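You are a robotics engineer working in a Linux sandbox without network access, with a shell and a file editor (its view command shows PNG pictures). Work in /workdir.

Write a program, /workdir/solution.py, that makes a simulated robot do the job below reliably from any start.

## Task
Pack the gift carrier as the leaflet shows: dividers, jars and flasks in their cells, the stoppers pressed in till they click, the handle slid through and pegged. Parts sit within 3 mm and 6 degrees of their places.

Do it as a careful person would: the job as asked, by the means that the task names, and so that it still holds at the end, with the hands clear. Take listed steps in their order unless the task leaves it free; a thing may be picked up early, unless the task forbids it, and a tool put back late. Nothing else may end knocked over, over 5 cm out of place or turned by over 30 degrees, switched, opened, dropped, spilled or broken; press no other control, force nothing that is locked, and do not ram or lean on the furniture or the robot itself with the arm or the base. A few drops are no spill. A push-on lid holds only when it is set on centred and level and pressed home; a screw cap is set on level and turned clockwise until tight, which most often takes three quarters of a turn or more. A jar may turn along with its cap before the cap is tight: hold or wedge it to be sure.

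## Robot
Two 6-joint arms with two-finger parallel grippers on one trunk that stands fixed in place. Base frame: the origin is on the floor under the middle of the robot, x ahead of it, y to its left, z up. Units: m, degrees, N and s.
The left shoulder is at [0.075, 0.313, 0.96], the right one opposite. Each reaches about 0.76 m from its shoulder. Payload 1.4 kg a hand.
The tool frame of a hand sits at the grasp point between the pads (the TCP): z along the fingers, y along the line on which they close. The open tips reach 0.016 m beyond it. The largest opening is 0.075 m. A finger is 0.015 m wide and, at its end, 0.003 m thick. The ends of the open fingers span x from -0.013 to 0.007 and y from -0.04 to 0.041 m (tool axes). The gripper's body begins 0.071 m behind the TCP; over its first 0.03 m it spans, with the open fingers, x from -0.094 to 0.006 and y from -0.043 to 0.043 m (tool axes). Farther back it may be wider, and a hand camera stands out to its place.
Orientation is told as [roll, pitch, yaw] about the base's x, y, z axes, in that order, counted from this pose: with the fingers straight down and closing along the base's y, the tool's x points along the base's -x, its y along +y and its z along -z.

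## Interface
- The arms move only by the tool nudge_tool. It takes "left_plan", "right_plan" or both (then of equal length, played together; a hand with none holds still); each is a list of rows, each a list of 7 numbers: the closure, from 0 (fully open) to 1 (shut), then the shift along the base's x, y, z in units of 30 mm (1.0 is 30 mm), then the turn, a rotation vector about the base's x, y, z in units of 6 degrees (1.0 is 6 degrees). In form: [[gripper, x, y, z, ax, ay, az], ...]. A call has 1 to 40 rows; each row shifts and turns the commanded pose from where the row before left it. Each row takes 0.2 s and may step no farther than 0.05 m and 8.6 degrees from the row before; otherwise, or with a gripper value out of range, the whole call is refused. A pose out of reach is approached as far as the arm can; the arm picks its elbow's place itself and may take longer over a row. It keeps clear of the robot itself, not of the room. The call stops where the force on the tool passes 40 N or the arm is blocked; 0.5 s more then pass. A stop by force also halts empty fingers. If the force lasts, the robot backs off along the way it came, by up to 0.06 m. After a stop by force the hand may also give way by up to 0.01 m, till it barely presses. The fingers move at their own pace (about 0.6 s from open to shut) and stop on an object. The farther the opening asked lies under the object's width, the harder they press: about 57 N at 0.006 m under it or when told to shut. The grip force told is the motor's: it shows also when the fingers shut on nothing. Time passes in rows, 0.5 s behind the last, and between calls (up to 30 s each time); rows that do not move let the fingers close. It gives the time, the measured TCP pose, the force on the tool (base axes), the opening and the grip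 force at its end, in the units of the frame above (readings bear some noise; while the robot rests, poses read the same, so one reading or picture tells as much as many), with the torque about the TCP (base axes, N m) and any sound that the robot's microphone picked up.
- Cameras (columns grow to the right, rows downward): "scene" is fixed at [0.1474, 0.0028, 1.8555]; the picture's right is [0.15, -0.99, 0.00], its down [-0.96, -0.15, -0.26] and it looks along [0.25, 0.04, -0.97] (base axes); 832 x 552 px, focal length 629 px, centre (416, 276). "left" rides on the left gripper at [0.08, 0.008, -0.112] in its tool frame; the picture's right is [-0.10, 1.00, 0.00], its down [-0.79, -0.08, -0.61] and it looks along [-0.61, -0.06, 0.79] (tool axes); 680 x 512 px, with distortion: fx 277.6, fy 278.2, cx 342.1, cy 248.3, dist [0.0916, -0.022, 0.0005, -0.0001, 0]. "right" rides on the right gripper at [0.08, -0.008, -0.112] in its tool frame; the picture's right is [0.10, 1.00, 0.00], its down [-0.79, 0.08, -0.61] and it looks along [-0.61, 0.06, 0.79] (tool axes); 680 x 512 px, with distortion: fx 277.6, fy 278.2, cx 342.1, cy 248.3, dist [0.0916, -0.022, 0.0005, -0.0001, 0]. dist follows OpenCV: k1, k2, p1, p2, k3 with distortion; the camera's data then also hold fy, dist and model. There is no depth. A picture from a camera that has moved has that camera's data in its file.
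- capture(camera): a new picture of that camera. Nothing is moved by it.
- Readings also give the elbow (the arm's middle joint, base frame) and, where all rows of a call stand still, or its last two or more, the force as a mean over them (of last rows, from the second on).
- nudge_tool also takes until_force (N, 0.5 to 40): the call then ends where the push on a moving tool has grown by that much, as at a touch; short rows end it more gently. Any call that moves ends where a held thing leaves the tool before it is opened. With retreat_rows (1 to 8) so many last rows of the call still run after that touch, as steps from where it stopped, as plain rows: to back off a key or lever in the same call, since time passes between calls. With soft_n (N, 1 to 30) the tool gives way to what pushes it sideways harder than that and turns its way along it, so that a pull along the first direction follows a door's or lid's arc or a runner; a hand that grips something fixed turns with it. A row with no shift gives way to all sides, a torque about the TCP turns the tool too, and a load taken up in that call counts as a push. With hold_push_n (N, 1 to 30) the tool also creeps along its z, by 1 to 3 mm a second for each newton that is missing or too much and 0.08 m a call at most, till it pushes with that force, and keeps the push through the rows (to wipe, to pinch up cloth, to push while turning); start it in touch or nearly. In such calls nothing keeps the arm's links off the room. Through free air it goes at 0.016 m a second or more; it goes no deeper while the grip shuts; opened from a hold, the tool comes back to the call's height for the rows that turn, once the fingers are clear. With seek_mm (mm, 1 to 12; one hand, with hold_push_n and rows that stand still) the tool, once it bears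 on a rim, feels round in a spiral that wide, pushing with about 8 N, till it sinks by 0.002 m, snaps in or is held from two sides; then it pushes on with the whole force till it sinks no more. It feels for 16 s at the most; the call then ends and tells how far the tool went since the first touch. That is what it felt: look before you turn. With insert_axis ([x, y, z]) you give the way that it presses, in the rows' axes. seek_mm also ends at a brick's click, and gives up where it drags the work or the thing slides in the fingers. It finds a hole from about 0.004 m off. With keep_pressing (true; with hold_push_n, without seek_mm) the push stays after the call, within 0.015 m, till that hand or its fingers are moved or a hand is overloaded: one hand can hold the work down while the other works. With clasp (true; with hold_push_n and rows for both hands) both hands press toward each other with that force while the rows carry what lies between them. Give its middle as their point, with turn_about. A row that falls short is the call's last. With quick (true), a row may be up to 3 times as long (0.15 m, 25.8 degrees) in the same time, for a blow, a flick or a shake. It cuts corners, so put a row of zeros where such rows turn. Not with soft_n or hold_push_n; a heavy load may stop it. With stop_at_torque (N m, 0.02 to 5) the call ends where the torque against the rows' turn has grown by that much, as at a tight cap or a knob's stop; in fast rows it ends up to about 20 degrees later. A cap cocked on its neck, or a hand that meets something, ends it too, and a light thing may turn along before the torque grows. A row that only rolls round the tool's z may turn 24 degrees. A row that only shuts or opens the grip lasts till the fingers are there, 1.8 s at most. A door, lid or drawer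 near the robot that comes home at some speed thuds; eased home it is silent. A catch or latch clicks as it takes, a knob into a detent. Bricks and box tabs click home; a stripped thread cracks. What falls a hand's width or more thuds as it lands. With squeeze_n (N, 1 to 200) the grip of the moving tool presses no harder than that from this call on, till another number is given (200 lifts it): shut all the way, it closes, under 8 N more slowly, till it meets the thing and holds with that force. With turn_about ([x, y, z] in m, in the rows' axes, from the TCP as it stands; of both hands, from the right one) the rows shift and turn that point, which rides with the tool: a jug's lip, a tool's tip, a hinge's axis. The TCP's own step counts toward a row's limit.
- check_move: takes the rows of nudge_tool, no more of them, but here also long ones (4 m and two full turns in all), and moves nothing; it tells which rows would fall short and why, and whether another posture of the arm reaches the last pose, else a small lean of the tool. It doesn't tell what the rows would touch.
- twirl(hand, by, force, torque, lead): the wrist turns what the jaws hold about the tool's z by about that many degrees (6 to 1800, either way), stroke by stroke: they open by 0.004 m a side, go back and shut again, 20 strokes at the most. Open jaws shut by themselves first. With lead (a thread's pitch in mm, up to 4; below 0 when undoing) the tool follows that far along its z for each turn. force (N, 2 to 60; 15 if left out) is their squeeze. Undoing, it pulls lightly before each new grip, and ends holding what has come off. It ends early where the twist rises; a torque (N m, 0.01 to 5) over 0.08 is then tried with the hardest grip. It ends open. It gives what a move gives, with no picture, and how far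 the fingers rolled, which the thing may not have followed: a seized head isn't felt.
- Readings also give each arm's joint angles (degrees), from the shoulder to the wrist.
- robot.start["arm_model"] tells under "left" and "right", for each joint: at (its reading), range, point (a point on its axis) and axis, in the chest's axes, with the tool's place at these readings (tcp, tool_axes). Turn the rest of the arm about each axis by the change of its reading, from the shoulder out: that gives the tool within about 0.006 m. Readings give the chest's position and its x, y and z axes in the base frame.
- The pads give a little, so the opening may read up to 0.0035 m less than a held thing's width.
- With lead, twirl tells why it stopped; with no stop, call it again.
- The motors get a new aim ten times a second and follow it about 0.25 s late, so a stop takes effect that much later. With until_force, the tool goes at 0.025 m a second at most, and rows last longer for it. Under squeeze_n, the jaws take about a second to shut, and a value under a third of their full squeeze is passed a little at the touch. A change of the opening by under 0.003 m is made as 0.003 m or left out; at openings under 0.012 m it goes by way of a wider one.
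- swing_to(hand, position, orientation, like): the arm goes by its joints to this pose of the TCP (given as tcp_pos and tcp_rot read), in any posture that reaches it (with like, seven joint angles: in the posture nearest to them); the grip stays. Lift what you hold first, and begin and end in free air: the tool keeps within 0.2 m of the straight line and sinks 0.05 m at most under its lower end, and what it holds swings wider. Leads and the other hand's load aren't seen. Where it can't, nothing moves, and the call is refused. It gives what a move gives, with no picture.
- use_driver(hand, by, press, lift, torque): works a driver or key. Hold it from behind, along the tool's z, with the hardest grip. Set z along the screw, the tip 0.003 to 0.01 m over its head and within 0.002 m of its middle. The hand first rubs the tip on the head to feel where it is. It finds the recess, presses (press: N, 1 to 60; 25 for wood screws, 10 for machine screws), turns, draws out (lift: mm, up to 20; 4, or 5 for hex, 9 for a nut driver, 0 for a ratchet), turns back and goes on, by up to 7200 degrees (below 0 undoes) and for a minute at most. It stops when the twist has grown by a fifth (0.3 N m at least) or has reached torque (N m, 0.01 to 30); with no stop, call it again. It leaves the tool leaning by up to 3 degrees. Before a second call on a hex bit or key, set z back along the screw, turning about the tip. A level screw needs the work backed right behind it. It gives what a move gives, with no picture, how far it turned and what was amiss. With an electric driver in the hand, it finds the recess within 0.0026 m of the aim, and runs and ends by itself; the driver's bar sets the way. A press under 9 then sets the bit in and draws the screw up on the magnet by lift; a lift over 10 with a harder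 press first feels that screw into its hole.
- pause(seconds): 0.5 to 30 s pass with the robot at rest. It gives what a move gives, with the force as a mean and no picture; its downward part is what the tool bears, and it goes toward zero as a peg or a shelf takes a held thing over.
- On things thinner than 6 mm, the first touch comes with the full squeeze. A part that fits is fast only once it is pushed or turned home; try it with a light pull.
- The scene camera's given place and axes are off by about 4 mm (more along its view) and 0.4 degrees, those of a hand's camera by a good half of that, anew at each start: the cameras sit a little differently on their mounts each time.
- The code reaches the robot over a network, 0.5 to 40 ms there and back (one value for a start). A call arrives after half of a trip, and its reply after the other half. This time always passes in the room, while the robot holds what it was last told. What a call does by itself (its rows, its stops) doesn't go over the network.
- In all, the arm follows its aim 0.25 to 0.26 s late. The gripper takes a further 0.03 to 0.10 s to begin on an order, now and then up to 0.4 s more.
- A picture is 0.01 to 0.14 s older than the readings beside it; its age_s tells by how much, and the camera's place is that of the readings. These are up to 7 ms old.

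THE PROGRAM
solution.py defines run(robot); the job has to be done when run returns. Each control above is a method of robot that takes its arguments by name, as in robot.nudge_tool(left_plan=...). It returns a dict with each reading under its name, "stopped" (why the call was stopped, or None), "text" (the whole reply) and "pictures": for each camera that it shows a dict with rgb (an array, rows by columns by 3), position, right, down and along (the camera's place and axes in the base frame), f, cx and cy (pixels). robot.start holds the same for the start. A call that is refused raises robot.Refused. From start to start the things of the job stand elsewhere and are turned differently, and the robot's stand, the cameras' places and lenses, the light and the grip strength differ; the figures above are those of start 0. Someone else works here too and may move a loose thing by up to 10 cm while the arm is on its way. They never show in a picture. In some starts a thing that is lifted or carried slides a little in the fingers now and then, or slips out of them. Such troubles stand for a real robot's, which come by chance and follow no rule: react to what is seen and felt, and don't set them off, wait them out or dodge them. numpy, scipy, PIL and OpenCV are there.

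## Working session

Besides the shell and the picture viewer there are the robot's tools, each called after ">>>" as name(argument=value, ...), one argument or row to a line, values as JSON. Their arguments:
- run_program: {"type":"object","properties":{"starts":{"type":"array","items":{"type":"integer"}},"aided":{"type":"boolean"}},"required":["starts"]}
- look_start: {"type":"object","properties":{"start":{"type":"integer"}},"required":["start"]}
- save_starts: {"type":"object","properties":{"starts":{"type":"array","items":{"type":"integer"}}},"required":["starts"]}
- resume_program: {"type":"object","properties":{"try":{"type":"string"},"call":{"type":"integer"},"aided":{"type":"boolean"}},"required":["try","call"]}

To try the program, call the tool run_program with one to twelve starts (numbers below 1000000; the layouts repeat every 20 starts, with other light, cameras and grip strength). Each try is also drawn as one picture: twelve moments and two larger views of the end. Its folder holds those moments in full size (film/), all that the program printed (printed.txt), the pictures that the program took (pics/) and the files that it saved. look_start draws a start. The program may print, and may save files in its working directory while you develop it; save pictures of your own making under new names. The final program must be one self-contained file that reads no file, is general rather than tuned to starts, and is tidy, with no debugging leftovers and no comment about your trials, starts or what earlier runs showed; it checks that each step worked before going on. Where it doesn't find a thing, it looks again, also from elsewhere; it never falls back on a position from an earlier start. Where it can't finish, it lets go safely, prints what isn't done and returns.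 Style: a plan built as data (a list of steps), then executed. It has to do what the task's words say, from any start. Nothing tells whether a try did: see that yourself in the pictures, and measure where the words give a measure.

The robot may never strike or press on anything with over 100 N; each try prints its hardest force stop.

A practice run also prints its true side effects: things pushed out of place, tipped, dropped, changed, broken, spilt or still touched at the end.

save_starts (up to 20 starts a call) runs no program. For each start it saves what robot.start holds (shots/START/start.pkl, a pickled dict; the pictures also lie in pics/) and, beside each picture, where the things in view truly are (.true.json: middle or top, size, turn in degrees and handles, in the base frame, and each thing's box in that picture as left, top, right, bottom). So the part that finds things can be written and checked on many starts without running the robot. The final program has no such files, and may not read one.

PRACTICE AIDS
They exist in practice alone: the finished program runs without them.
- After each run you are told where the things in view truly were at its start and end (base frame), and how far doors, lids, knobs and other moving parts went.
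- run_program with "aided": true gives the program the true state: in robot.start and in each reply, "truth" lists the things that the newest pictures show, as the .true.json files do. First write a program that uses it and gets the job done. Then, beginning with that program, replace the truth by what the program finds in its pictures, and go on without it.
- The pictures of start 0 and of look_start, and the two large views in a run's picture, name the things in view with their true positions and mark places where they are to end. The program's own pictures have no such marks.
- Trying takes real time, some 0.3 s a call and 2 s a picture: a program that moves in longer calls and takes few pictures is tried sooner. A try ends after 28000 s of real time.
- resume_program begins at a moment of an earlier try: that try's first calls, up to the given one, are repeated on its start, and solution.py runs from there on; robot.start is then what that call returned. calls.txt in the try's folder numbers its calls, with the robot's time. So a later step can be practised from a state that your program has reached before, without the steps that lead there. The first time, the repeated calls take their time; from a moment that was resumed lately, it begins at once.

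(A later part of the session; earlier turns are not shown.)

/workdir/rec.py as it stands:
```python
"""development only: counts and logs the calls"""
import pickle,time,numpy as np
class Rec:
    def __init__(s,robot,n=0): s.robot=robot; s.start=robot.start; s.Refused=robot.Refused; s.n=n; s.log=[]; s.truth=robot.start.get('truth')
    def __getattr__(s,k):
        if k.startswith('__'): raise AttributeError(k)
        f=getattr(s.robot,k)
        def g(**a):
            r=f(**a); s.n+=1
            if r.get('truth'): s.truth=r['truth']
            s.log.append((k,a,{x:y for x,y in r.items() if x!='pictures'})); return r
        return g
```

```bash
cd /workdir && cat cfg.json && ls && wc -l src/*.py && cat solution.py && cat build.sh
```

```text
{"troubles":4,"fresh":1}
__pycache__
a.txt
b.txt
build.sh
cfg.json
cks.txt
data
dev.py
e1.py
e2.py
ed.py
fake.py
fallback1.py
fitkin.py
harness.py
inst16.pkl
k2.py
kin.py
lib.py
mont.py
ov.py
p1.py
pics
reb.py
rec.py
runs
s1.py
s2.py
s3.py
sfm.py
shots
sol.py
solution.py
src
start0
stub.py
t1.py
t10.py
t11.py
t12.py
t13.py
t14.py
t15.py
t16.py
t17.py
t18.py
t19.py
t2.py
t20.py
t21.py
t22.py
t23.py
t24.py
t25.py
t26.py
t27.py
t28.py
t29.py
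t3.py
t30.py
t31.py
t32.py
t33.py
t34.py
t35.py
t36.py
t37.py
t38.py
t39.py
t4.py
t40.py
t41.py
t42.py
t43.py
t44.py
t45.py
t46.py
t47.py
t48.py
t49.py
t5.py
t50.py
t51.py
t52.py
t53.py
t54.py
t55.py
t56.py
t57.py
t58.py
t59.py
t6.py
t60.py
t61.py
t7.py
t70.py
t71.py
t72.py
t73.py
t74.py
t8.py
t9.py
v
   109 src/a_base.py
   118 src/b_chain.py
    54 src/c_view.py
   165 src/d_shape.py
   252 src/e_parts.py
    99 src/f_fit.py
   163 src/g_calib.py
   254 src/h_arm.py
   102 src/i_rig.py
   249 src/j_find.py
   230 src/k_plan.py
    67 src/l_sight.py
   301 src/m_skill.py
   248 src/n_job.py
  2411 total
import sys; sys.path.insert(0,'/workdir')
from harness import run
#!/bin/bash
cd /workdir; cat src/[a-z]_*.py > sol.py
```

```bash
cd /workdir && cat src/n_job.py
```

```text
# ---------------------------------------------------------------- the steps of the job

class Survey:
    """Looks over the table, and finds anew whatever is not where it was."""

    name, attempts = "finding the parts", 14

    def done(self, rig):
        return rig.surveyed and rig.table.carrier

    def ready(self, rig):
        return True

    def perform(self, rig):
        views = rig.tour()
        if rig.table is None:
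            rig.calibrate(views)
        else:
            rig.table.follow_boards(views)
        table = rig.table
        kinds = [KINDS["carrier"]] if rig.holder else KINDS.values()
        for thing in [thing for thing in table.things if thing.kind in kinds and not thing.step]:
            with contextlib.suppress(Lost):
                score = locate(rig, thing, best_views(thing.kind, thing.T, views, table.screens(thing), 8))
                if score > thing.kind.sure - 0.04 or thing is table.carrier:
                    continue
            table.lose(thing)
        for kind in kinds:
            steps = [step for step in PACKING if step.kind is kind and step.host(table) and not step.part(table)]
            table.search(kind, views, [step.place(table) for step in steps if table.lost], 4 + 8 * min(rig.tried[self], 3))
            for step, thing in itertools.product(steps, table.of(kind)):
                if norm(thing.T[:3, 3] - step.place(table)[:3, 3]) < 12 * MM:
                    step.claim(table, thing)
        rig.surveyed = rig.tried[self] > 2 or all(len(table.of(kind)) == CONTENTS.get(kind.name, 1) for kind in kinds)


class DrawNear:
    """Slides the carrier to where both arms reach it well."""

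    name, attempts = "drawing the carrier near", 3

    def done(self, rig):
        table = rig.table
        return table and table.carrier and norm(table.carrier.T[:2, 3] - table.berth) < 25 * MM

    def ready(self, rig):
        return rig.table and rig.table.carrier and not rig.holder

    def perform(self, rig):
        table, carrier = rig.table, rig.table.carrier
        carrier.T = carrier.twin_near(pose(turn(-90 * DEG * EZ)))
        berth = berth_for_carrier(rig, carrier)
        if berth is not None:
            arm, _ = take(rig, carrier, 1 * MM * EZ, Stand(berth, 1 * MM * EZ))
            try:
                expect(arm.line(berth @ inverse(carrier.twin_near(berth)) @ arm.goal, pace=8 * MM, rest=2), "sliding the carrier")
            finally:
                let_go(arm, 5 * MM)
                carrier.T = carrier.twin_near(berth)
                table.put(carrier, pose(turn(EZ * heading(carrier.T[:3, 0])), np.r_[carrier.T[:2, 3], TABLE]))
            locate(rig, carrier, [rig.look(arm.side), rig.look("scene")], 3, 0.1, 0.02)
        table.berth = carrier.T[:2, 3]


class Review:
    """Measures the packed vessels once more, for they can be nudged while their neighbours go in.

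    Whatever is amiss by then gets another chance, before the handle bars the way.
    """

    name, attempts = "checking the vessels", 4

    def done(self, rig):
        return rig.reviewed

    def ready(self, rig):
        return rig.table and rig.table.carrier and not rig.holder

    def perform(self, rig):
        table, views = rig.table, []
        vessels = [thing for thing in table.things if thing.step and thing.kind.filled]
        tops = carry(table.carrier.T, np.array([(x, y, 110) for x in (-65, 0, 65) for y in (-32, 32)]) * MM)
        for side, arm in rig.arms.items():
            arm.travel(vantage(rig, arm, tops, unit([-0.5, 0.6 * SIDES[side], 1]), rig.obstacles(arm), table.screens(*vessels)), OPEN)
            views.append(rig.look(side))
            rig.park(arm)
        anchor(rig, views)
        for thing in vessels:
            locate(rig, thing, views, 1.5, 0.4, 0.3)
        rig.reviewed = True
        for step in PACKING:
            rig.tried[step] = min(rig.tried[step], step.attempts - 2)


SET_DOWN = Insertion.lower, Insertion.release
PRESS_HOME = Insertion.lodge, Insertion.release, Insertion.press
CENTRE = Insertion.centre, Insertion.release


class Pack:
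    """Packs one part. Its `seat` and its `way` out are given in the carrier's frame, in millimetres.

    Before the `narrows`, which lie at these distances from the seat, it has to be `within` so much of its line.
    It sits `on` the part of an earlier step, or else in the carrier itself. `ending` is what brings it home.
    It is put in anew if it is then seen more than `near` from its seat, or later on a little more.
    """

    attempts = 9

    def __init__(self, name, seat, way, narrows, ending=SET_DOWN, within=1.5, near=1.8, yaw=0, on=None, short=(), swing=0):
        self.name, self.kind = f"the {name} at {seat[0]:g} mm from the carrier's middle", KINDS[name]
        self.seat, self.way = pose(turn(EZ * yaw * DEG), np.array(seat) * MM), np.array(way) * MM
        self.narrows, self.within, self.near = [each * MM for each in narrows], within * MM, near * MM
        self.ending, self.on, self.short, self.swing = ending, on, short, swing

    def part(self, table):
        return next((thing for thing in table.things if thing.step is self), None)

    def host(self, table):
        return self.on.part(table) if self.on else table.carrier

    def place(self, table):
        """Where the part has to end."""
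        if not self.on:
            return table.carrier.T @ self.seat
        return self.host(table).twin_near(self.on.place(table)) @ inverse(self.on.seat) @ self.seat

    def claim(self, table, thing):
        """Notes that a thing is in. A stopper that has clicked is one with its flask."""
        thing.step, thing.host = self, self.host(table)
        if thing.clicked:
            thing.T, thing.host.shape = self.place(table), STOPPERED_FLASK

    def miss(self, table):
        """How far the part is from its seat. It cannot lie below that, and the handle can only be off along its way."""
        miss = self.part(table).middle - carry(self.place(table), self.kind.middle[None])[0]
        miss[2] -= np.clip(miss[2], -3 * MM, 0)
        return abs(miss @ table.carrier.T[:3, 0]) if self.ending is CENTRE and norm(miss) < 5 * MM else norm(miss)

    def done(self, rig):
        thing = rig.table and self.part(rig.table)
        if not thing or self.ending is PRESS_HOME:
            return thing and thing.clicked
        place = self.place(rig.table)
        lean = angle_between(thing.twin_near(place)[:3, 2], place[:3, 2])
        return thing.settled and self.miss(rig.table) < self.near + max(0.3, 0.2 * thing.refits) * MM and lean < 5 * DEG

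    def ready(self, rig):
        thing = rig.table and self.part(rig.table)
        return rig.table and self.host(rig.table) and not (thing and thing.refits > 3)

    def perform(self, rig):
        table, arm, R = rig.table, rig.holder, rig.table.carrier.T[:3, :3]
        thing, stand = self.part(table), Stand(self.place(table), R @ self.way, short=self.short, swing=self.swing)
        if arm and (thing or arm.held.kind is not self.kind):
            set_aside(rig, arm)
        elif arm and self.kind.tint is not CARD and (arm.failures % 4 == 3 or not np.isfinite(best_hold(rig, arm, stand).cost)):
            with contextlib.suppress(NoWay):
                set_aside(rig, arm)
        if thing:
            thing.refits += 1
            back = 0.5 * MM if self.ending is CENTRE else self.narrows[-1] + LEAD_IN
            stand = Stand(self.place(table), R @ unit(self.way) * back, short=self.short)
            arm = fetch(rig, thing, stand.way, stand)
        else:
            arm = rig.holder or fetch(rig, self.next_part(table), 40 * MM * EZ, stand)
        if self.kind.tint is CARD and not np.isfinite(best_hold(rig, arm, stand).cost):
            arm = hand_over(rig, arm, stand)
        thing = arm.held
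        rig.reviewed &= not self.kind.filled
        Insertion(rig, arm, self, stand).perform()
        thing.settled = self.miss(table) < self.near + 0.15 * MM * thing.refits

    def next_part(self, table):
        loose = [thing for thing in table.of(self.kind) if not thing.step]
        if not loose:
            raise Lost(f"no {self.kind.name} is in sight")
        return min(loose, key=lambda thing: thing.T[0, 3] + 0.1 * (thing.T[2, 2] < 0.9) + 0.1 * thing.handicap.max() + 0.3 * thing.shunned)


FLASKS = [Pack("flask", (x, 32.5, 5.5), (0, 0, 80), [56, -4]) for x in (65, 0, -65)]
BAR = Pack("handle", (0, 0, 141), (262, 0, 0), [238, 38], CENTRE, within=2.0, near=1.4)
PLAN = [
    Survey(),
    DrawNear(),
    Pack("long divider", (0, 0, 5.5), (0, 0, 68), [44], near=2.4, short=(15, 28), swing=32),
    *[Pack("short divider", (x, 0, 5.5), (0, 0, 80), [56, 44], within=1.2, near=2.4, yaw=90, short=(12,)) for x in (-32.5, 32.5)],
    *FLASKS,
    *[Pack("stopper", (x, 32.5, 109.4), (0, 0, 35), [11], PRESS_HOME, within=1.0, on=flask) for x, flask in zip((65, 0, -65), FLASKS)],
    *[Pack(name, (x, -32.5, 5.5), (0, 0, 80), [56, -4]) for name, x in (("ajvar jar", -65), ("plum butter jar", 0), ("apricot jar", 65))],
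    Review(),
    BAR,
    *[Pack("peg", (x, 0, 135), (0, 0, 48), [24], within=1.0, near=2.0, on=BAR, short=(7, 13)) for x in (-116, 116)]]
PACKING = [step for step in PLAN if isinstance(step, Pack)]


# ---------------------------------------------------------------- working through the plan

def recover(rig, trouble):
    """Gets both hands clear after something has gone wrong."""
    print(f"Trying again: {trouble}")
    rig.surveyed &= isinstance(trouble, NoWay) or bool(rig.holder and isinstance(trouble, Blocked))
    for arm in sorted(rig.arms.values(), key=lambda arm: bool(arm.held or arm.refuge is not None)):
        with contextlib.suppress(Trouble, rig.robot.Refused):
            if arm.held:
                arm.failures += 1
                arm.open_to(0)
                if "left the tool" in str(trouble) or arm.opening < 1 * MM:
                    rig.table.lose(arm.held)
                    arm.held, rig.surveyed = None, False
            if arm.refuge is not None:
                arm.relax()
                arm.line(arm.refuge)
            if not arm.held:
                rig.park(arm)


def next_step(rig):
    return next((step for step in PLAN if rig.tried[step] < step.attempts and not step.done(rig) and step.ready(rig)), None)


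def attempt(rig, step):
    rig.tried[step] += 1
    try:
        step.perform(rig)
    except (Trouble, rig.robot.Refused) as trouble:
        recover(rig, trouble)


def withdraw(rig):
    """Sets down what is still held and takes the hands clear."""
    for arm in sorted(rig.arms.values(), key=lambda arm: not arm.held):
        for _ in range(3):
            try:
                if arm.held:
                    set_aside(rig, arm)
                rig.park(arm)
            except (Trouble, rig.robot.Refused) as trouble:
                recover(rig, trouble)


def run(robot):
    rig = Rig(robot)
    while step := next_step(rig):
        attempt(rig, step)
    withdraw(rig)
    undone = [step.name for step in PACKING if not step.done(rig)]
    print("Not done: " + "; ".join(undone) if undone else "The carrier is packed.")
```

```bash
cd /workdir && cat src/m_skill.py
```

```text
# ---------------------------------------------------------------- handling things

LEAD_IN = 24 * MM


def strides(start, end, longest):
    """Distances from start down to end, in strides that grow shorter towards the end."""
    marks, stride = [end], 4 * MM
    while marks[-1] + 1.3 * stride < start:
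        marks.append(marks[-1] + stride)
        stride = min(stride + (len(marks) > 3) * 3 * MM, longest)
    return marks[::-1]


def pick(rig, arm, thing, grip, hold):
    """Looks at a thing from close by and takes hold of it; a card's edges are felt for on the ground and held lightly."""
    kind, width = thing.kind, thing.kind.widths[grip]
    edgewise = kind.tint is CARD and width > 10 * MM
    on_thing = inverse(thing.T) @ hold.T @ kind.grips[grip]
    before, near = thing.T, backed(thing.T @ on_thing, BACK_OFF)
    views = look_aside(rig, arm, thing, near)
    arm.travel(arm.chain.solve(near), min(width + 2 * hold.play, OPEN))
    locate(rig, thing, views + [rig.look(arm.side)], lift=3 if rig.holder else 0.7)
    if norm(step_to(before @ on_thing, thing.T @ on_thing) / np.repeat([20 * MM, 15 * DEG], 3)) > 1:
        raise NoWay(f"the {kind.name} lies otherwise than it did")
    arm.refuge = arm.T
    arm.creep([backed(thing.T @ on_thing, distance * MM) for distance in (43, 33, 24, 16, 9, 4)])
    try:
        arm.creep([backed(thing.T @ on_thing, distance * MM) for distance in (0, -3)[:1 + edgewise]])
    except Blocked:
        arm.relax()
    arm.squeeze = LIGHT_SQUEEZE if edgewise else FULL_SQUEEZE
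    arm.open_to(0)
    if not arm.grasps(width):
        arm.open_to(min(width + 2 * hold.play, OPEN))
        raise Lost(f"the fingers missed the {kind.name}")
    thing.T = thing.T @ on_thing @ inverse(kind.grips[grip])
    arm.held, arm.failures = thing, 0
    arm.grip = arm.seat = inverse(kind.grips[grip])
    thing.step = thing.host = None


def take(rig, thing, way_out, goal):
    """Takes hold of a thing for the first leg of its way to a goal; gives the arm and where that leg ends."""
    arm, grip, hold, stand = first_leg(rig, thing, way_out, goal)
    alike = norm(step_to(thing.kind.grips, thing.kind.grips[grip]) / np.repeat([20 * MM, 30 * DEG], 3))
    rig.park(rig.other(arm))
    try:
        pick(rig, arm, thing, grip, hold)
    except Trouble:
        thing.handicap[list(SIDES).index(arm.side)] += 2 * np.exp(-alike ** 2)
        raise
    return arm, stand


def let_go(arm, play):
    arm.held, arm.refuge, arm.squeeze = None, None, FULL_SQUEEZE
    arm.open_to(min(arm.opening + 2 * play + 1 * MM, OPEN))
    arm.line(backed(arm.goal, BACK_OFF), rest=2)


def best_hold(rig, arm, stand):
    for daring in (0, 3 * MM):
        hold = holds(rig, arm, arm.held, stand, inverse(arm.grip)[None], np.array([arm.opening]), daring)[0]
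        if np.isfinite(hold.cost):
            break
    return hold


def hover(rig, arm, stand):
    hold = best_hold(rig, arm, stand)
    if not np.isfinite(hold.cost):
        raise NoWay(f"the {arm.held.kind.name} cannot be set down as it lies in the hand")
    tool = stand.lift(hold.T, arm.side) @ hold.T @ inverse(arm.grip)
    if stand.has_on_its_way(arm.held):
        expect(arm.line(tool, rest=2), f"raising the {arm.held.kind.name}")
    else:
        arm.travel(arm.chain.solve(tool))
    arm.refuge = arm.T
    return hold


def put_down(rig, arm, stand):
    thing = arm.held
    hold = hover(rig, arm, stand)
    with contextlib.suppress(Lost):
        gauge(rig, arm, [rig.look(arm.side)])
    tool, middle = hold.T @ inverse(arm.grip), carry(arm.grip, thing.kind.middle[None])[0]
    try:
        arm.creep([moved(tool, height * MM * EZ) for height in (24, 15, 8, 3)], middle)
        arm.creep([moved(tool, -1 * MM * EZ)], middle, 1 * MM, 0)
    except Blocked:
        arm.relax()
        if (arm.T - tool)[2, 3] > 8 * MM * (1 + arm.failures):
            rig.table.bad_spots.append(thing.middle)
            raise
    let_go(arm, hold.play)
    rig.table.put(thing, hold.T)
    locate(rig, thing, [rig.look(arm.side), *look_aside(rig, arm, thing, arm.T)])


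def set_aside(rig, arm):
    """Puts the held thing down wherever that is easiest."""
    rig.park(rig.other(arm))
    stands = [(toll + best_hold(rig, arm, stand).cost, stand) for stand, toll in stopovers(rig, arm.held)]
    if not stands:
        raise NoWay(f"there is no room for the {arm.held.kind.name}")
    put_down(rig, arm, min(stands, key=lambda each: each[0])[1])


def fetch(rig, thing, way_out, goal):
    """Takes a thing in a grip in which it can be brought to its goal, putting it down on the way if need be."""
    for _ in range(4):
        arm, stand = take(rig, thing, way_out, goal)
        lifted = moved(arm.goal, way_out)
        expect(arm.relax() or arm.line(lifted), f"lifting the {thing.kind.name}")
        if stand is goal:
            return arm
        put_down(rig, arm, stand)
    raise NoWay(f"no good grip on the {thing.kind.name}")


def hand_over(rig, giver, goal):
    """Passes a card on to the other hand, for the one that holds it cannot bring it to its goal."""
    thing, taker = giver.held, rig.other(giver)
    q, grip, twin = meeting(rig, giver, goal)
    giver.travel(q)
    pick(rig, taker, thing, grip, Hold(thing.T @ twin, 9 * MM, 0))
    let_go(giver, 9 * MM)
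    rig.park(giver)
    return taker


def watch(rig, arm, focus, ahead):
    """Has the other hand's camera look at some points, from beyond the poses `ahead` of the busy arm."""
    watcher = rig.other(arm)
    busy = sum((arm.solids(q) for q in arm.chain.solve(ahead) if np.isfinite(q).all()), arm.solids(arm.q))
    busy = sum((arm.held.kind.shape.solids.at(tool @ arm.grip) for tool in ahead[:-1]), busy)
    screens = rig.table.screens(arm.held) + arm.solids(arm.chain.solve(ahead[0]))
    watcher.travel(vantage(rig, watcher, focus, ahead[0][:3, 1], rig.surroundings() + busy, screens), OPEN)


class Insertion:
    """Brings a held thing from the far end of a stand's way to its seat; distances are counted back from there."""

    def __init__(self, rig, arm, step, stand):
        self.rig, self.arm, self.step, self.thing = rig, arm, step, arm.held
        self.hold, self.swing, self.grip = hover(rig, arm, stand), stand.swing, arm.grip
        kind, R = step.kind, stand.T[:3, :3].T @ self.hold.T[:3, :3]
        self.twin, self.out = pose(R, kind.middle - R @ kind.middle), rig.table.carrier.T[:3, :3] @ unit(step.way)
        self.short, self.at = (self.hold.T @ inverse(self.twin) - stand.T)[:3, 3] @ self.out, norm(stand.way)
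        self.bias = np.zeros(3)
        depth = kind.skin @ self.hold.T[:3, :3].T @ self.out
        self.front, self.tip = kind.skin[depth < depth.min() + 25 * MM], kind.skin[depth < depth.min() + 1 * MM].mean(axis=0)

    def place(self, distance):
        return moved(self.step.place(self.rig.table) @ self.twin, self.out * distance + self.bias)

    def tool(self, distance):
        return self.place(distance) @ inverse(self.arm.grip)

    @property
    def point(self):
        """The thing's tip in the tool's frame."""
        return carry(self.arm.grip, self.tip[None])[0]

    def offset(self):
        """How far the thing's tip is from its seat along the way, and how far it is off the way."""
        miss = (carry(self.thing.T, self.tip[None]) - carry(self.place(0), self.tip[None]))[0]
        return miss @ self.out, norm(np.cross(miss, self.out))

    def advance(self, end, give=0.0):
        """Steers by the thing's tip; a bar is steered by where it passes the first window, and turned about that."""
        for distance in strides(self.at, end, 14 * MM):
            inside = self.step.narrows[0] - distance
            if self.thing.shape is HANDLE and inside > 0:
                self.arm.creep([self.tool(distance)], self.point + inside * self.out @ self.tool(0)[:3, :3], 0.5 * MM, 0.5)
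            else:
                self.arm.creep([self.tool(distance)], self.point, give, 0 if give else 0.3)
        self.at = end

    def watch(self):
        ahead = np.array([self.tool(self.at), self.tool((self.at + self.short) / 2), self.tool(self.short),
                          backed(self.tool(self.short), BACK_OFF)])
        watch(self.rig, self.arm, carry(self.place(self.at - 10 * MM), self.front), ahead)

    def look(self):
        """Views from both hands, in which the carrier and the host are measured. A bar is also seen from above."""
        rig, arm = self.rig, self.arm
        views = [rig.look(name) for name in [arm.side, rig.other(arm).side] + ["scene"] * (self.thing.shape is HANDLE)]
        anchor(rig, views)
        if self.step.on:
            locate(rig, self.step.host(rig.table), views, 1.5 if self.thing.clicked else 0.7, 0.3, 0.2)
        return views

    def check(self):
        gauge(self.rig, self.arm, self.look())
        if angle_between(self.grip[:3, 2], self.arm.grip[:3, 2]) > 9 * DEG:
            raise NoWay(f"the {self.step.kind.name} has swung in the hand")

    def swing_in(self):
        hinge = pose(p=self.place(self.at)[:3, 3])
        turns = [hinge @ pose(turn(EZ * angle * DEG * SIDES[self.arm.side])) @ inverse(hinge) for angle in (23, 16, 11, 7, 3, 0)]
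        self.arm.creep([each @ self.tool(self.at) for each in turns], self.point)
        self.check()

    def pass_through(self, narrow):
        """Stops just before a narrow place, and goes on if the tip is in line with it.

        Else it draws back and tries anew, in the end also a little to each side.
        """
        bar, across = self.thing.shape is HANDLE, self.rig.table.carrier.T[:3, 1]
        for a, b in ((0, 0), (0, 0), (1, 0), (-1, 0), (0, 1), (0, -1)):
            self.bias = 2 * MM * (a * np.cross(self.out, across) + b * across)
            try:
                self.advance(max(narrow + 3 * MM, -0.7 * MM))
                if bar:
                    self.check()
                if self.offset()[1] < self.step.within:
                    self.advance(max(narrow - 7 * MM, self.short - 1 * MM), 1 * MM)
                    if self.offset()[0] < max(narrow - 3 * MM, self.short + 5 * MM):
                        return
                    self.arm.relax()
            except Blocked:
                self.arm.relax()
            self.at = narrow + LEAD_IN
            expect(self.arm.line(self.tool(self.at), rest=2), f"drawing back the {self.step.kind.name}")
            if not bar:
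                self.check()
        raise Blocked(f"the {self.step.kind.name} does not go in")

    def lower(self):
        """Sets the thing down; a vessel is raised and set down anew till it lands in the middle of its cell."""
        for left in range(6, 0, -1):
            along, aside = self.offset()
            if abs(along - self.short) > 1.3 * MM:
                self.advance(self.short - 0.7 * MM, 1 * MM)
            elif self.thing.kind.filled and aside > 0.9 * MM and left > 1:
                self.arm.line(self.tool(9 * MM), rest=0)
                self.arm.creep([self.tool(height * MM) for height in (5.5, 2.5, -0.5)], self.point)

    def lodge(self):
        self.advance(1.5 * MM, 1 * MM)

    def release(self):
        let_go(self.arm, self.hold.play)
        self.rig.table.put(self.thing, self.place(0))

    def press(self):
        """Pushes with the shut fingertips on the thing's top, so that what it sits in can rock but is not dragged."""
        rig, arm, tool = self.rig, self.arm, self.tool(0)
        edge = np.array([0.5 - np.clip(60 * tool[2, 0], -5.5, 5.5), 0, 15.5]) * MM
        point = carry(arm.grip @ inverse(arm.seat), edge[None])[0]
        home = moved(tool, (carry(self.place(0), 2 * self.thing.kind.middle[None]) - carry(tool, point[None]))[0])
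        arm.refuge = arm.T
        arm.open_to(0)
        arm.line(moved(home, 27 * MM * self.out))
        with contextlib.suppress(Blocked):
            arm.creep([moved(home, height * MM * self.out) for height in (20, 14, 9, 5)], point)
        arm.press(moved(home, 1 * MM * self.out), point, -self.out)
        self.thing.clicked = rig.snapped
        arm.line(moved(home, 20 * MM * self.out), arm.refuge, rest=2)

    def inspect(self):
        rig, thing = self.rig, self.thing
        if thing.clicked:
            self.step.claim(rig.table, thing)
        views = self.look()
        if not thing.clicked:
            locate(rig, thing, views, 1.5, 3, 1)
            self.step.claim(rig.table, thing)

    def centre(self):
        self.advance(0, 1 * MM)
        self.check()
        for _ in range(6):
            if abs(self.offset()[0]) > 0.8 * MM:
                self.arm.lead = self.arm.lead - np.r_[0.7 * self.offset()[0] * self.out, 0, 0, 0]
                self.arm.line(self.tool(0), rest=0)

    def perform(self):
        rig, step = self.rig, self.step
        rig.snapped = False
        self.watch()
        self.check()
        if self.swing:
            self.swing_in()
        for narrow in [narrow for narrow in step.narrows if narrow + LEAD_IN < self.at + 1 * MM]:
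            if self.at > narrow + LEAD_IN + 1 * MM:
                self.advance(narrow + LEAD_IN, 1 * MM)
                if step.kind.shape is HANDLE:
                    self.watch()
                self.check()
            self.pass_through(narrow)
            self.bias = np.zeros(3)
        for action in step.ending:
            action(self)
        self.inspect()
        rig.park(rig.other(self.arm))
```

```bash
cd /workdir && cat src/l_sight.py src/i_rig.py; cat harness.py
```

```text
# ---------------------------------------------------------------- keeping track of things

def best_fit(rig, thing, views, ways, wider, starts=()):
    """The match of a thing within `ways` of its known pose, or within `wider` ones or near other `starts` if that is clearly better."""
    shape, screens = thing.shape, rig.table.screens(thing)
    near = fit(shape, thing.T, views, ways, screens, (8, 4, 2))
    far = max([fit(shape, thing.T, views, wider, screens, (24, 12, 6, 3, 2), 1500)]
              + [fit(shape, T, views, wider / 3, screens, (8, 4, 2)) for T in starts],
              key=lambda match: match.score * (match.count > 0.6 * near.count))
    match = far if far.score > near.score + 0.05 else near
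    if match.score < thing.kind.sure - 0.17:
        raise Lost(f"the {thing.kind.name} is not where it was")
    return match


def locate(rig, thing, views, shift=1.5, lift=0.7, tilt=None):
    """Updates the pose of a thing at rest, and gives the score. A loose card may lean, and a lying stopper may have tipped."""
    kind, T, starts = thing.kind, thing.T, ()
    spin = 50 / (kind.radius / MM)
    ways = leeway(kind, T, shift, lift, spin / 2 if tilt is None else tilt, spin)
    if kind.tint is CARD and tilt is None:
        ways = np.c_[ways, np.r_[0, 0, 0, 3 * DEG * T[:3, 0]]]
    if kind.shape is STOPPER and abs(T[2, 2]) < 0.8:
        place = np.r_[thing.middle[:2], rig.table.ground[cell_of(thing.middle)]]
        starts = [moved(kind.put_at(rest, place, heading(T[:3, 2])), step * MM * unit(T[:3, 2] * [1, 1, 0]))
                  for rest in kind.rests if abs(rest[2, 2]) < 0.8 for step in range(-15, 16, 5)]
    match = best_fit(rig, thing, views, ways, 3 * ways, starts)
    rig.table.put(thing, match.T)
    return match.score


def look_aside(rig, arm, thing, tool):
    """The views, one or none, that can be had of a thing from beside a pose of the tool."""
    with contextlib.suppress(NoWay):
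        arm.travel(side_view(rig, arm, thing, tool), 0.0)
        return [rig.look(arm.side)]
    return []


def anchor(rig, views):
    """Updates the carrier's pose, and makes each view agree with it."""
    carrier = rig.table.carrier
    locate(rig, carrier, views, lift=0.1, tilt=0.02)
    for view in views:
        ways = freedom(1.2, 0.3)
        ways[:3] += np.cross(view.T[:3, 3] - carrier.T[:3, 3], ways[3:].T).T
        match = fit(CARRIER, carrier.T, [view], ways, rig.table.screens(carrier), (5, 3, 2))
        view.T = carrier.T @ inverse(match.T) @ view.T


def gauge(rig, arm, views):
    """Updates how the held thing lies in the hand, from the hand's own view and any others. It may have slid or swung."""
    thing, tool = arm.held, views[0].T @ inverse(arm.chain.mount)
    rig.table.put(thing, tool @ arm.seat)
    ways = freedom((1.5, 0.7, 1.5), (0.25 if thing.kind.tint is CARD else 1, 2, 1), tool[:3, :3])
    if thing.kind.round:
        ways[3:] -= np.outer(thing.T[:3, 2], thing.T[:3, 2] @ ways[3:])
    pads = tool @ pose(p=8 * MM * EZ)
    ways[:3] += np.cross(pads[:3, 3] - thing.T[:3, 3], ways[3:].T).T
    usual = ways * ([1, 1, 1, 0.25, 0.15, 0.25] if thing.kind.filled else 1)
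    down = unit(np.cross(tool[:3, 1], np.cross(tool[:3, 1], EZ)))
    starts = [moved(thing.T, slid * MM * down) for slid in (0, 4, 8, 12)]
    starts += [pads @ pose(turn(angle * DEG * EY)) @ inverse(pads) @ thing.T for angle in (-32, -24, -16, -8, 8, 16, 24, 32)]
    rig.table.put(thing, best_fit(rig, thing, views, usual, 3 * ways, starts).T)
    arm.seat, arm.grip = inverse(tool) @ thing.T, inverse(arm.T) @ thing.T


# ---------------------------------------------------------------- the robot in its room

STATIONS = np.array([
    [37, -89, 77, 94, -6, 37], [35, -55, 44, 93, -35, -105], [62, -80, 93, 85, -36, -79], [37, -111, 125, 76, -54, -98],
    [-25, -118, 102, 92, 10, 60], [-43, -108, 114, 41, -4, -95], [-14, -97, 90, 85, -2, -26], [-10, -73, 68, 91, 9, -38],
    [-34, -57, 45, 86, 9, -101], [-39, -58, 48, 88, 2, 107], [-34, -77, 92, 77, 63, 98], [34, -72, 67, 75, -3, 104]]) * DEG
TRUNK = box((-400, 145), (-420, 420), (0, 925)) + box((-400, 128), (-128, 128), (0, 1108))
UNSEEN_ROOM = box((-400, 2000), (-2000, 2000), (0, 945)) + box((610, 2000), (-2000, 2000), (0, 1100))


class Rig:
    """The robot with what it knows of its surroundings."""

    def __init__(self, robot):
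        self.robot, self.reply = robot, robot.start
        self.draw = np.random.default_rng(0)
        self.arms = {side: Arm(self, side) for side in SIDES}
        self.table = None
        self.overhead = None
        self.surveyed = self.reviewed = self.snapped = False
        self.tried = collections.Counter()

    @property
    def holder(self):
        return next((arm for arm in self.arms.values() if arm.held), None)

    def other(self, arm):
        return next(each for each in self.arms.values() if each is not arm)

    def surroundings(self, *but):
        return TRUNK + (self.table.room + self.table.fittings + self.table.solids(*but) if self.table else UNSEEN_ROOM)

    def obstacles(self, arm):
        other = self.other(arm)
        return self.surroundings(arm.held) + other.solids(other.q)

    def station(self, arm, number=0):
        """Joint angles from which a hand's camera sees the table; the first of them is out of the way."""
        s = SIDES[arm.side]
        return STATIONS[number] * [s, 1, 1, 1, s, s]

    def look(self, name):
        view = View(name, self.robot.capture(camera=name)["pictures"][name],
                    {side: (arm.read, arm.opening) for side, arm in self.arms.items()})
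        if name in self.arms:
            arm = self.arms[name]
            read = view.T @ inverse(arm.chain.given_mount)
            arm.offsets.append(step_to(read, arm.read))
            view.hands[name] = stepped(read, np.median(arm.offsets, axis=0)), arm.opening
            view.T = arm.chain.camera(view.hands[name][0])
        elif self.overhead is not None:
            view.T = self.overhead
        self.mask(view)
        return view

    def mask(self, view):
        pieces = []
        for side, arm in self.arms.items():
            read, opening = view.hands[side]
            if side == view.name:
                pieces += arm.pieces(view.T @ inverse(arm.chain.mount), opening)[:-6]
            else:
                pieces += arm.pieces(arm.chain.place(arm.chain.true_angles(read)), opening)
        view.cover(pieces)

    def tour(self):
        """Pictures of the table from above and from the stations of each free arm; later tours vary the stations."""
        views, arms = [], [arm for arm in self.arms.values() if not arm.held]
        for arm in arms:
            self.park(arm)
        for arm in arms:
            for number in [*range(1, len(STATIONS)), 0]:
                variation = self.draw.uniform(-1, 1, 6) * [5, 1, 1, 4, 6, 8] * DEG * bool(self.table and number)
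                with contextlib.suppress(NoWay):
                    arm.travel(self.station(arm, number) + variation, OPEN if number % 2 == 0 else 0.0)
                    views.append(self.look(arm.side))
        return views + [self.look("scene")]

    def calibrate(self, views):
        """Works out the errors of the arms and cameras from the views of a tour, and with them the table."""
        chains = {side: arm.chain for side, arm in self.arms.items()}
        seats = {side: camera_seat(chain, [view for view in views if view.name == side]) for side, chain in chains.items()}
        for side, chain in chains.items():
            chain.errors = np.r_[ERROR_MEAN[:12], seats[side][0], np.zeros(6)]
        for view in views[:-1]:
            view.T = chains[view.name].camera(view.hands[view.name][0])
            self.mask(view)
        calibration = Calibration(chains, views, seats)
        calibration.adjust([30, 30, 20, 10, 10, 5, 5, 3, 2, 2, 1, 1, 0.7, 0.7, 0.5])
        green = tint_map(views, GREEN, AREA + BOARD * EZ)
        boards = [[shape, find_board(shape, side, views, green).T, BOARD] for shape, side in ((GLASS_BOARD, 1), (CARD_BOARD, -1))]
        calibration.adjust([4, 4, 3, 3, 2, 2, 1.5, 1.5, 1, 1, 1, 1], boards)
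        for view in views:
            self.mask(view)
        self.overhead = views[-1].T
        self.table = Table(views, [T for _, T, _ in boards], calibration.points[calibration.sure])

    def park(self, arm):
        if norm(arm.q - self.station(arm)) > 10 * DEG:
            arm.travel(self.station(arm), OPEN, rest=0)


"""development only: checkpoints, logs and overlays round sol.py"""
import pickle,time,json,os,copyreg,traceback,sol
from sol import *
from dev import overlay,mont,U,kname
from rec import Rec
def _kind(n): return KINDS[n]
def idx(s): return PACKING.index(s) if isinstance(s,Pack) else {Survey:-2,DrawNear:-1,Review:11.5}[type(s)]
def _step(i): return next(s for s in PLAN if idx(s)==i)
copyreg.pickle(Kind,lambda k:(_kind,(k.name,))); [copyreg.pickle(c,lambda s:(_step,(idx(s),))) for c in (Pack,Survey,DrawNear,Review)]
def _shape(n): return getattr(sol,n)
_names={id(v):k for k,v in vars(sol).items() if isinstance(v,Shape)}
copyreg.pickle(Shape,lambda s:(_shape,(_names[id(s)],)) if id(s) in _names else s.__reduce_ex__(2))
BUF=[]
LOG=[]; OUT=None; S=dict(tag='',n=0,ims=[],lab=[])
def say(*a):
    if BUF: print('%4d'%BUF[-1][0],'   creep',BUF[0][1],' '.join(b[2] for b in BUF),BUF[-1][3],file=OUT); BUF.clear()
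    print('%4d'%S['r'].n,*a,file=OUT,flush=True)
def true_miss(rig,thing,T):
    tr=S['r'].truth or []; mid=carry(T,thing.kind.middle[None])[0]; c=[u for u in tr if 'gift' in u['name']]; us=[u for u in tr if kname(u)==thing.kind.name]
    if not us or not c or not rig.table.carrier or thing.shape is CARRIER: return ''
    u=min(us,key=lambda u:norm(np.array(u['centre'])-mid)); e=mid-u['centre']-(rig.table.carrier.middle-c[0]['centre'])
    return 'err '+f1(e*1000)+' tilt %.0f/%d'%(np.arccos(T[2,2])/DEG,u['tilt'])+(' BAD' if norm(e)>.004 else '')
def f1(v): return ' '.join('%.1f'%x for x in np.ravel(v))
def flush():
    if S['ims']: mont(S['ims'],6,'ov_%s.jpg'%S['tag'],labels=S['lab'])
    S['ims']=[]; S['lab']=[]
def hook():
    bf=sol.best_fit
    def best_fit(rig,thing,views,*a):
        T0=thing.T
        try: m=bf(rig,thing,views,*a); bad=None
        except Lost as e: m=Match(T0); bad=e
        c=thing.kind.middle[None]; d=np.r_[(carry(m.T,c)-carry(T0,c))[0],step_to(T0,m.T)[3:]]*U
        say('   fit',thing.kind.name,''.join(v.name[0] for v in views),'%.2f n%d'%(m.score,m.count),'d',f1(d),true_miss(rig,thing,m.T))
        if (thing.kind.shape is not CARRIER or bad or len(views)==1) and len(views)<4:
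            for v in views:
                try: S['ims'].append(overlay(v,[(thing.shape,m.T)],others=rig.table.screens(thing),pad=25,box_=260)); S['lab'].append('%d %s %.2f'%(S['r'].n,v.name[0],m.score))
                except Exception: pass
        if bad: raise bad
        return m
    sol.best_fit=best_fit
    snd=Arm.send
    def send(self,aims,rest=0,o={}):
        a0=self.aim; r=snd(self,aims,rest); rep=self.rig.reply
        LOG.append(dict(side=self.side,n=S['r'].n,a0=a0,aims=np.array(aims),aim=self.aim,read=self.read,rest=rest,o=o,held=self.held and self.held.kind.name,F=self.reading('ft_force'),stopped=r))
        extra=[l for l in rep['text'].split('\n') if any(w in l.lower() for w in('sound','heard','click','thud','short','slip','left the'))]
        if r or o or extra: say('   send',self.side[0],'->',r,[e for e in extra if e!=r],'F',f1(self.reading('ft_force')))
        return r
    Arm.send=send
    crp=Arm.creep
    def creep(self,goals,point=np.zeros(3),guided=0.,*a):
        for g in goals:
            w=unit((g-self.goal)[:3,3])
            try: crp(self,[g],point,guided,*a)
            finally: m=(carry(g,point[None])-carry(self.T,point[None]))[0]*1000; BUF.append((S['r'].n,self.side[0],'%.1f%s%.0f'%(norm(np.cross(m,w)),'/g'[bool(guided)],m@w),'lead '+f1(self.lead[:3]*1000)+' F '+f1(self.reading('ft_force'))))
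    Arm.creep=creep
    prs=Arm.press; st=Arm.steer
    def press(self,goal,point,way):
        ms=[]
        def steer(self,goal,point,way,gains,give):
            m=(carry(goal,point[None])-carry(self.T,point[None]))[0]*1000; ms.append('%.1f,%.1f/%.0f/%.0fN'%(m[0],m[1],m@way,self.reading('ft_force')@way)); return st(self,goal,point,way,gains,give)
        Arm.steer=steer
        try: return prs(self,goal,point,way)
        finally: Arm.steer=st; say('   press',' '.join(ms),'F',f1(self.reading('ft_force')))
    Arm.press=press
    tr=Rig.tour
    def tour(rig):
        V=tr(rig)
        if rig.table:
            rb,rp=rig.robot,rig.reply; rig.robot=None; rig.reply={a:b for a,b in rp.items() if a!='pictures'}; pickle.dump((rig,V),open('tour%d.pkl'%rb.n,'wb')); rig.robot=rb; rig.reply=rp
        return V
    Rig.tour=tour
    pk=sol.pick
    def pick(rig,arm,thing,grip,hold):
        G=thing.kind.grips[grip]; say(' pick',thing.kind.name,arm.side,'at',f1(thing.middle*1000),'up %.2f'%thing.T[2,2],'grip',f1(G[:3,3]*1000),'lean %.0f'%(np.arctan2(-G[0,2],-G[2,2])/DEG),'tilt %.0f cost %.1f play %.1f'%(angle_between((hold.T@G)[:3,2],-EZ)/DEG,hold.cost,hold.play*1000))
        pk(rig,arm,thing,grip,hold); say('   opening %.1f'%(arm.opening*1000),arm.reading('finger_force'))
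    sol.pick=pick
def key(rep): return [round(x,4) for s in SIDES for x in rep[s+'_tcp_pos']]
def find_ck(start):
    best=[]
    for l in open('/workdir/cks.txt'):
        path,k=l.split(' ',1); best.append((-np.abs(np.array(json.loads(k))-key(start)).max(),path))
    return max(best)[1]
def save(rig):
    k=rig.robot.n
    open('/workdir/cks.txt','a').write('%s/ck%d.pkl %s\n'%(os.getcwd(),k,json.dumps(key(rig.reply))))
    r,rep=rig.robot,rig.reply; rig.robot=None; rig.reply={a:b for a,b in rep.items() if a!='pictures'}
    pickle.dump((rig,k,r.n),open('ck%d.pkl'%k,'wb')); rig.robot=r; pickle.dump(LOG,open('log.pkl','wb'))
def report(rig,step):
    t=isinstance(step,Pack) and rig.table and step.part(rig.table)
    if not t: return ''
    C=rig.table.carrier.T; want=carry(step.seat,t.kind.middle[None])[0]; s='mine '+f1((carry(inverse(C),t.middle[None])[0]-want)*1000)
    tr=S['r'].truth
    if tr:
        c=[u for u in tr if 'gift' in u['name']]; us=[u for u in tr if kname(u)==t.kind.name]
        if c and us:
            Ct=pose(turn(EZ*c[0]['yaw']*DEG),np.array(c[0]['centre'])-[0,0,.086]); e=min(((carry(inverse(Ct),np.array([u['centre']]))[0]-want,u['tilt']) for u in us),key=lambda x:norm(x[0])); s+=' | true '+f1(e[0]*1000)+' tilt %d'%e[1]
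    return s
def verdict(rig):
    r=S['r']; seen={}
    if r.truth is None: return ''
    for c in('scene','left','right'):
        for t in r.capture(camera=c).get('truth',[]): seen[t['name'],tuple(t['centre'])]=t
    c=[u for u in seen.values() if u['name']=='gift carrier']
    if not c or not rig.table or not rig.table.carrier: return 'no carrier'
    mine=heading(rig.table.carrier.T[:3,0])/DEG; yaw=c[0]['yaw']+180*round((mine-c[0]['yaw'])/180); yaw=np.clip(mine,yaw-.5,yaw+.5)
    Ct=pose(turn(EZ*yaw*DEG),np.array(c[0]['centre'])-[0,0,.086]); out=[]
    for k,s in enumerate(PACKING):
        want=carry(s.seat,s.kind.middle[None])[0]-EZ*.0008*(k>11); es=[(norm(carry(inverse(Ct),np.array([u['centre']]))[0]-want)*1000,u['tilt']) for u in seen.values() if kname(u)==s.kind.name]
        e=min(es) if es else None; out.append('?' if not e or e[0]>60 else '%.1f'%e[0]+('/%d!'%e[1] if 4<e[1]<176 else ''))
    return 'true '+' '.join(out)
def upgrade(rig):
    if not hasattr(rig,'tried'):
        rig.tried=collections.Counter(); rig.surveyed=True; tb=rig.table; tb.lost=[]; tb.berth=tb.carrier.T[:2,3]
        for a in rig.arms.values(): a.failures=0
        for t in tb.things: t.refits=0; t.host=t.step and t.step.host(tb); t.clicked=bool(t.step and t.kind.name=='stopper')
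    for a in rig.arms.values(): a.squeeze=getattr(a,'squeeze',200); a.last_squeeze=getattr(a,'last_squeeze',200)
    if json.load(open('/workdir/cfg.json')).get('fresh'): rig.tried=collections.Counter()
    rig.snapped=False; rig.reviewed=getattr(rig,'reviewed',False)
    for t in rig.table.things+rig.table.lost:
        t.shunned=getattr(t,'shunned',0); rig.table.bad_spots=getattr(rig.table,'bad_spots',[])
        if not hasattr(t,'settled'): t.settled=True
        if not hasattr(t,'shape'): t.shape=STOPPERED_FLASK if any(u.host is t and u.clicked for u in rig.table.things) else t.kind.shape
        if t.handicap.shape[1]!=len(t.kind.grips): t.handicap=np.zeros((2,len(t.kind.grips)))
def run(robot):
    global OUT
    OUT=open('dev.txt','w'); cfg=json.load(open('/workdir/cfg.json')); r=S['r']=Rec(robot); hook(); t0=time.time()
    if robot.start['time']>1:
        rig,_,r.n=pickle.load(open(find_ck(robot.start),'rb')); upgrade(rig); rig.robot=r; rig.reply=dict(rig.reply,**{k:v for k,v in robot.start.items() if k!='pictures'})
    else: rig=Rig(r)
    rec=sol.recover; notes=[]
    def recover(rig,e):
        where='<'.join(f.name for f in traceback.extract_tb(e.__traceback__)[::-1] if 'harness' not in f.filename and f.name not in('perform','attempt','expect'))
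        say('TROUBLE',type(e).__name__,e,where); notes.append('%s@%d %s %s'%(S['tag'],r.n,str(e)[:70].replace('stopped in ',''),where))
        rb,rp=rig.robot,rig.reply; rig.robot=None; rig.reply={a:b for a,b in rp.items() if a!='pictures'}; pickle.dump((rig,0,r.n),open('tr%d.pkl'%r.n,'wb')); rig.robot=rb; rig.reply=rp
        with contextlib.redirect_stdout(OUT): rec(rig,e)
    sol.recover=recover
    try:
        if cfg.get('script'):
            exec(open(cfg['script']).read(),dict(globals(),rig=rig,cfg=cfg)); save(rig); say('done script')
            if not cfg.get('then'): return
        while (step:=next_step(rig)) and idx(step)<cfg.get('until',99) and len(notes)<cfg.get('troubles',6):
            k=idx(step); S['tag']=str(k); say('STEP',k,step.name[:22]); n0=r.n
            if isinstance(step,Pack) and step.part(rig.table): notes.append('%s@%d refit %s'%(k,r.n,report(rig,step)))
            attempt(rig,step); S['tag']='%s_%d'%(k,n0); flush(); save(rig)
            say('done' if step.done(rig) else 'NOT done',k,'t %.0f real %.0f'%(rig.reply['time'],time.time()-t0),report(rig,step))
            if k==11.5: [say('   review',idx(s),report(rig,s)) for s in PACKING if s.kind.filled]
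        if not step: withdraw(rig); notes.append(verdict(rig))
    except Exception as e:
        say(traceback.format_exc()); save(rig); print('CRASH',S['tag'],repr(e))
    finally:
        flush(); pickle.dump(LOG,open('log.pkl','wb')); print('\n'.join(notes)); print('undone',[k for k,s in enumerate(PACKING) if not s.done(rig)],'calls',r.n,'real %.0f'%(time.time()-t0))
```

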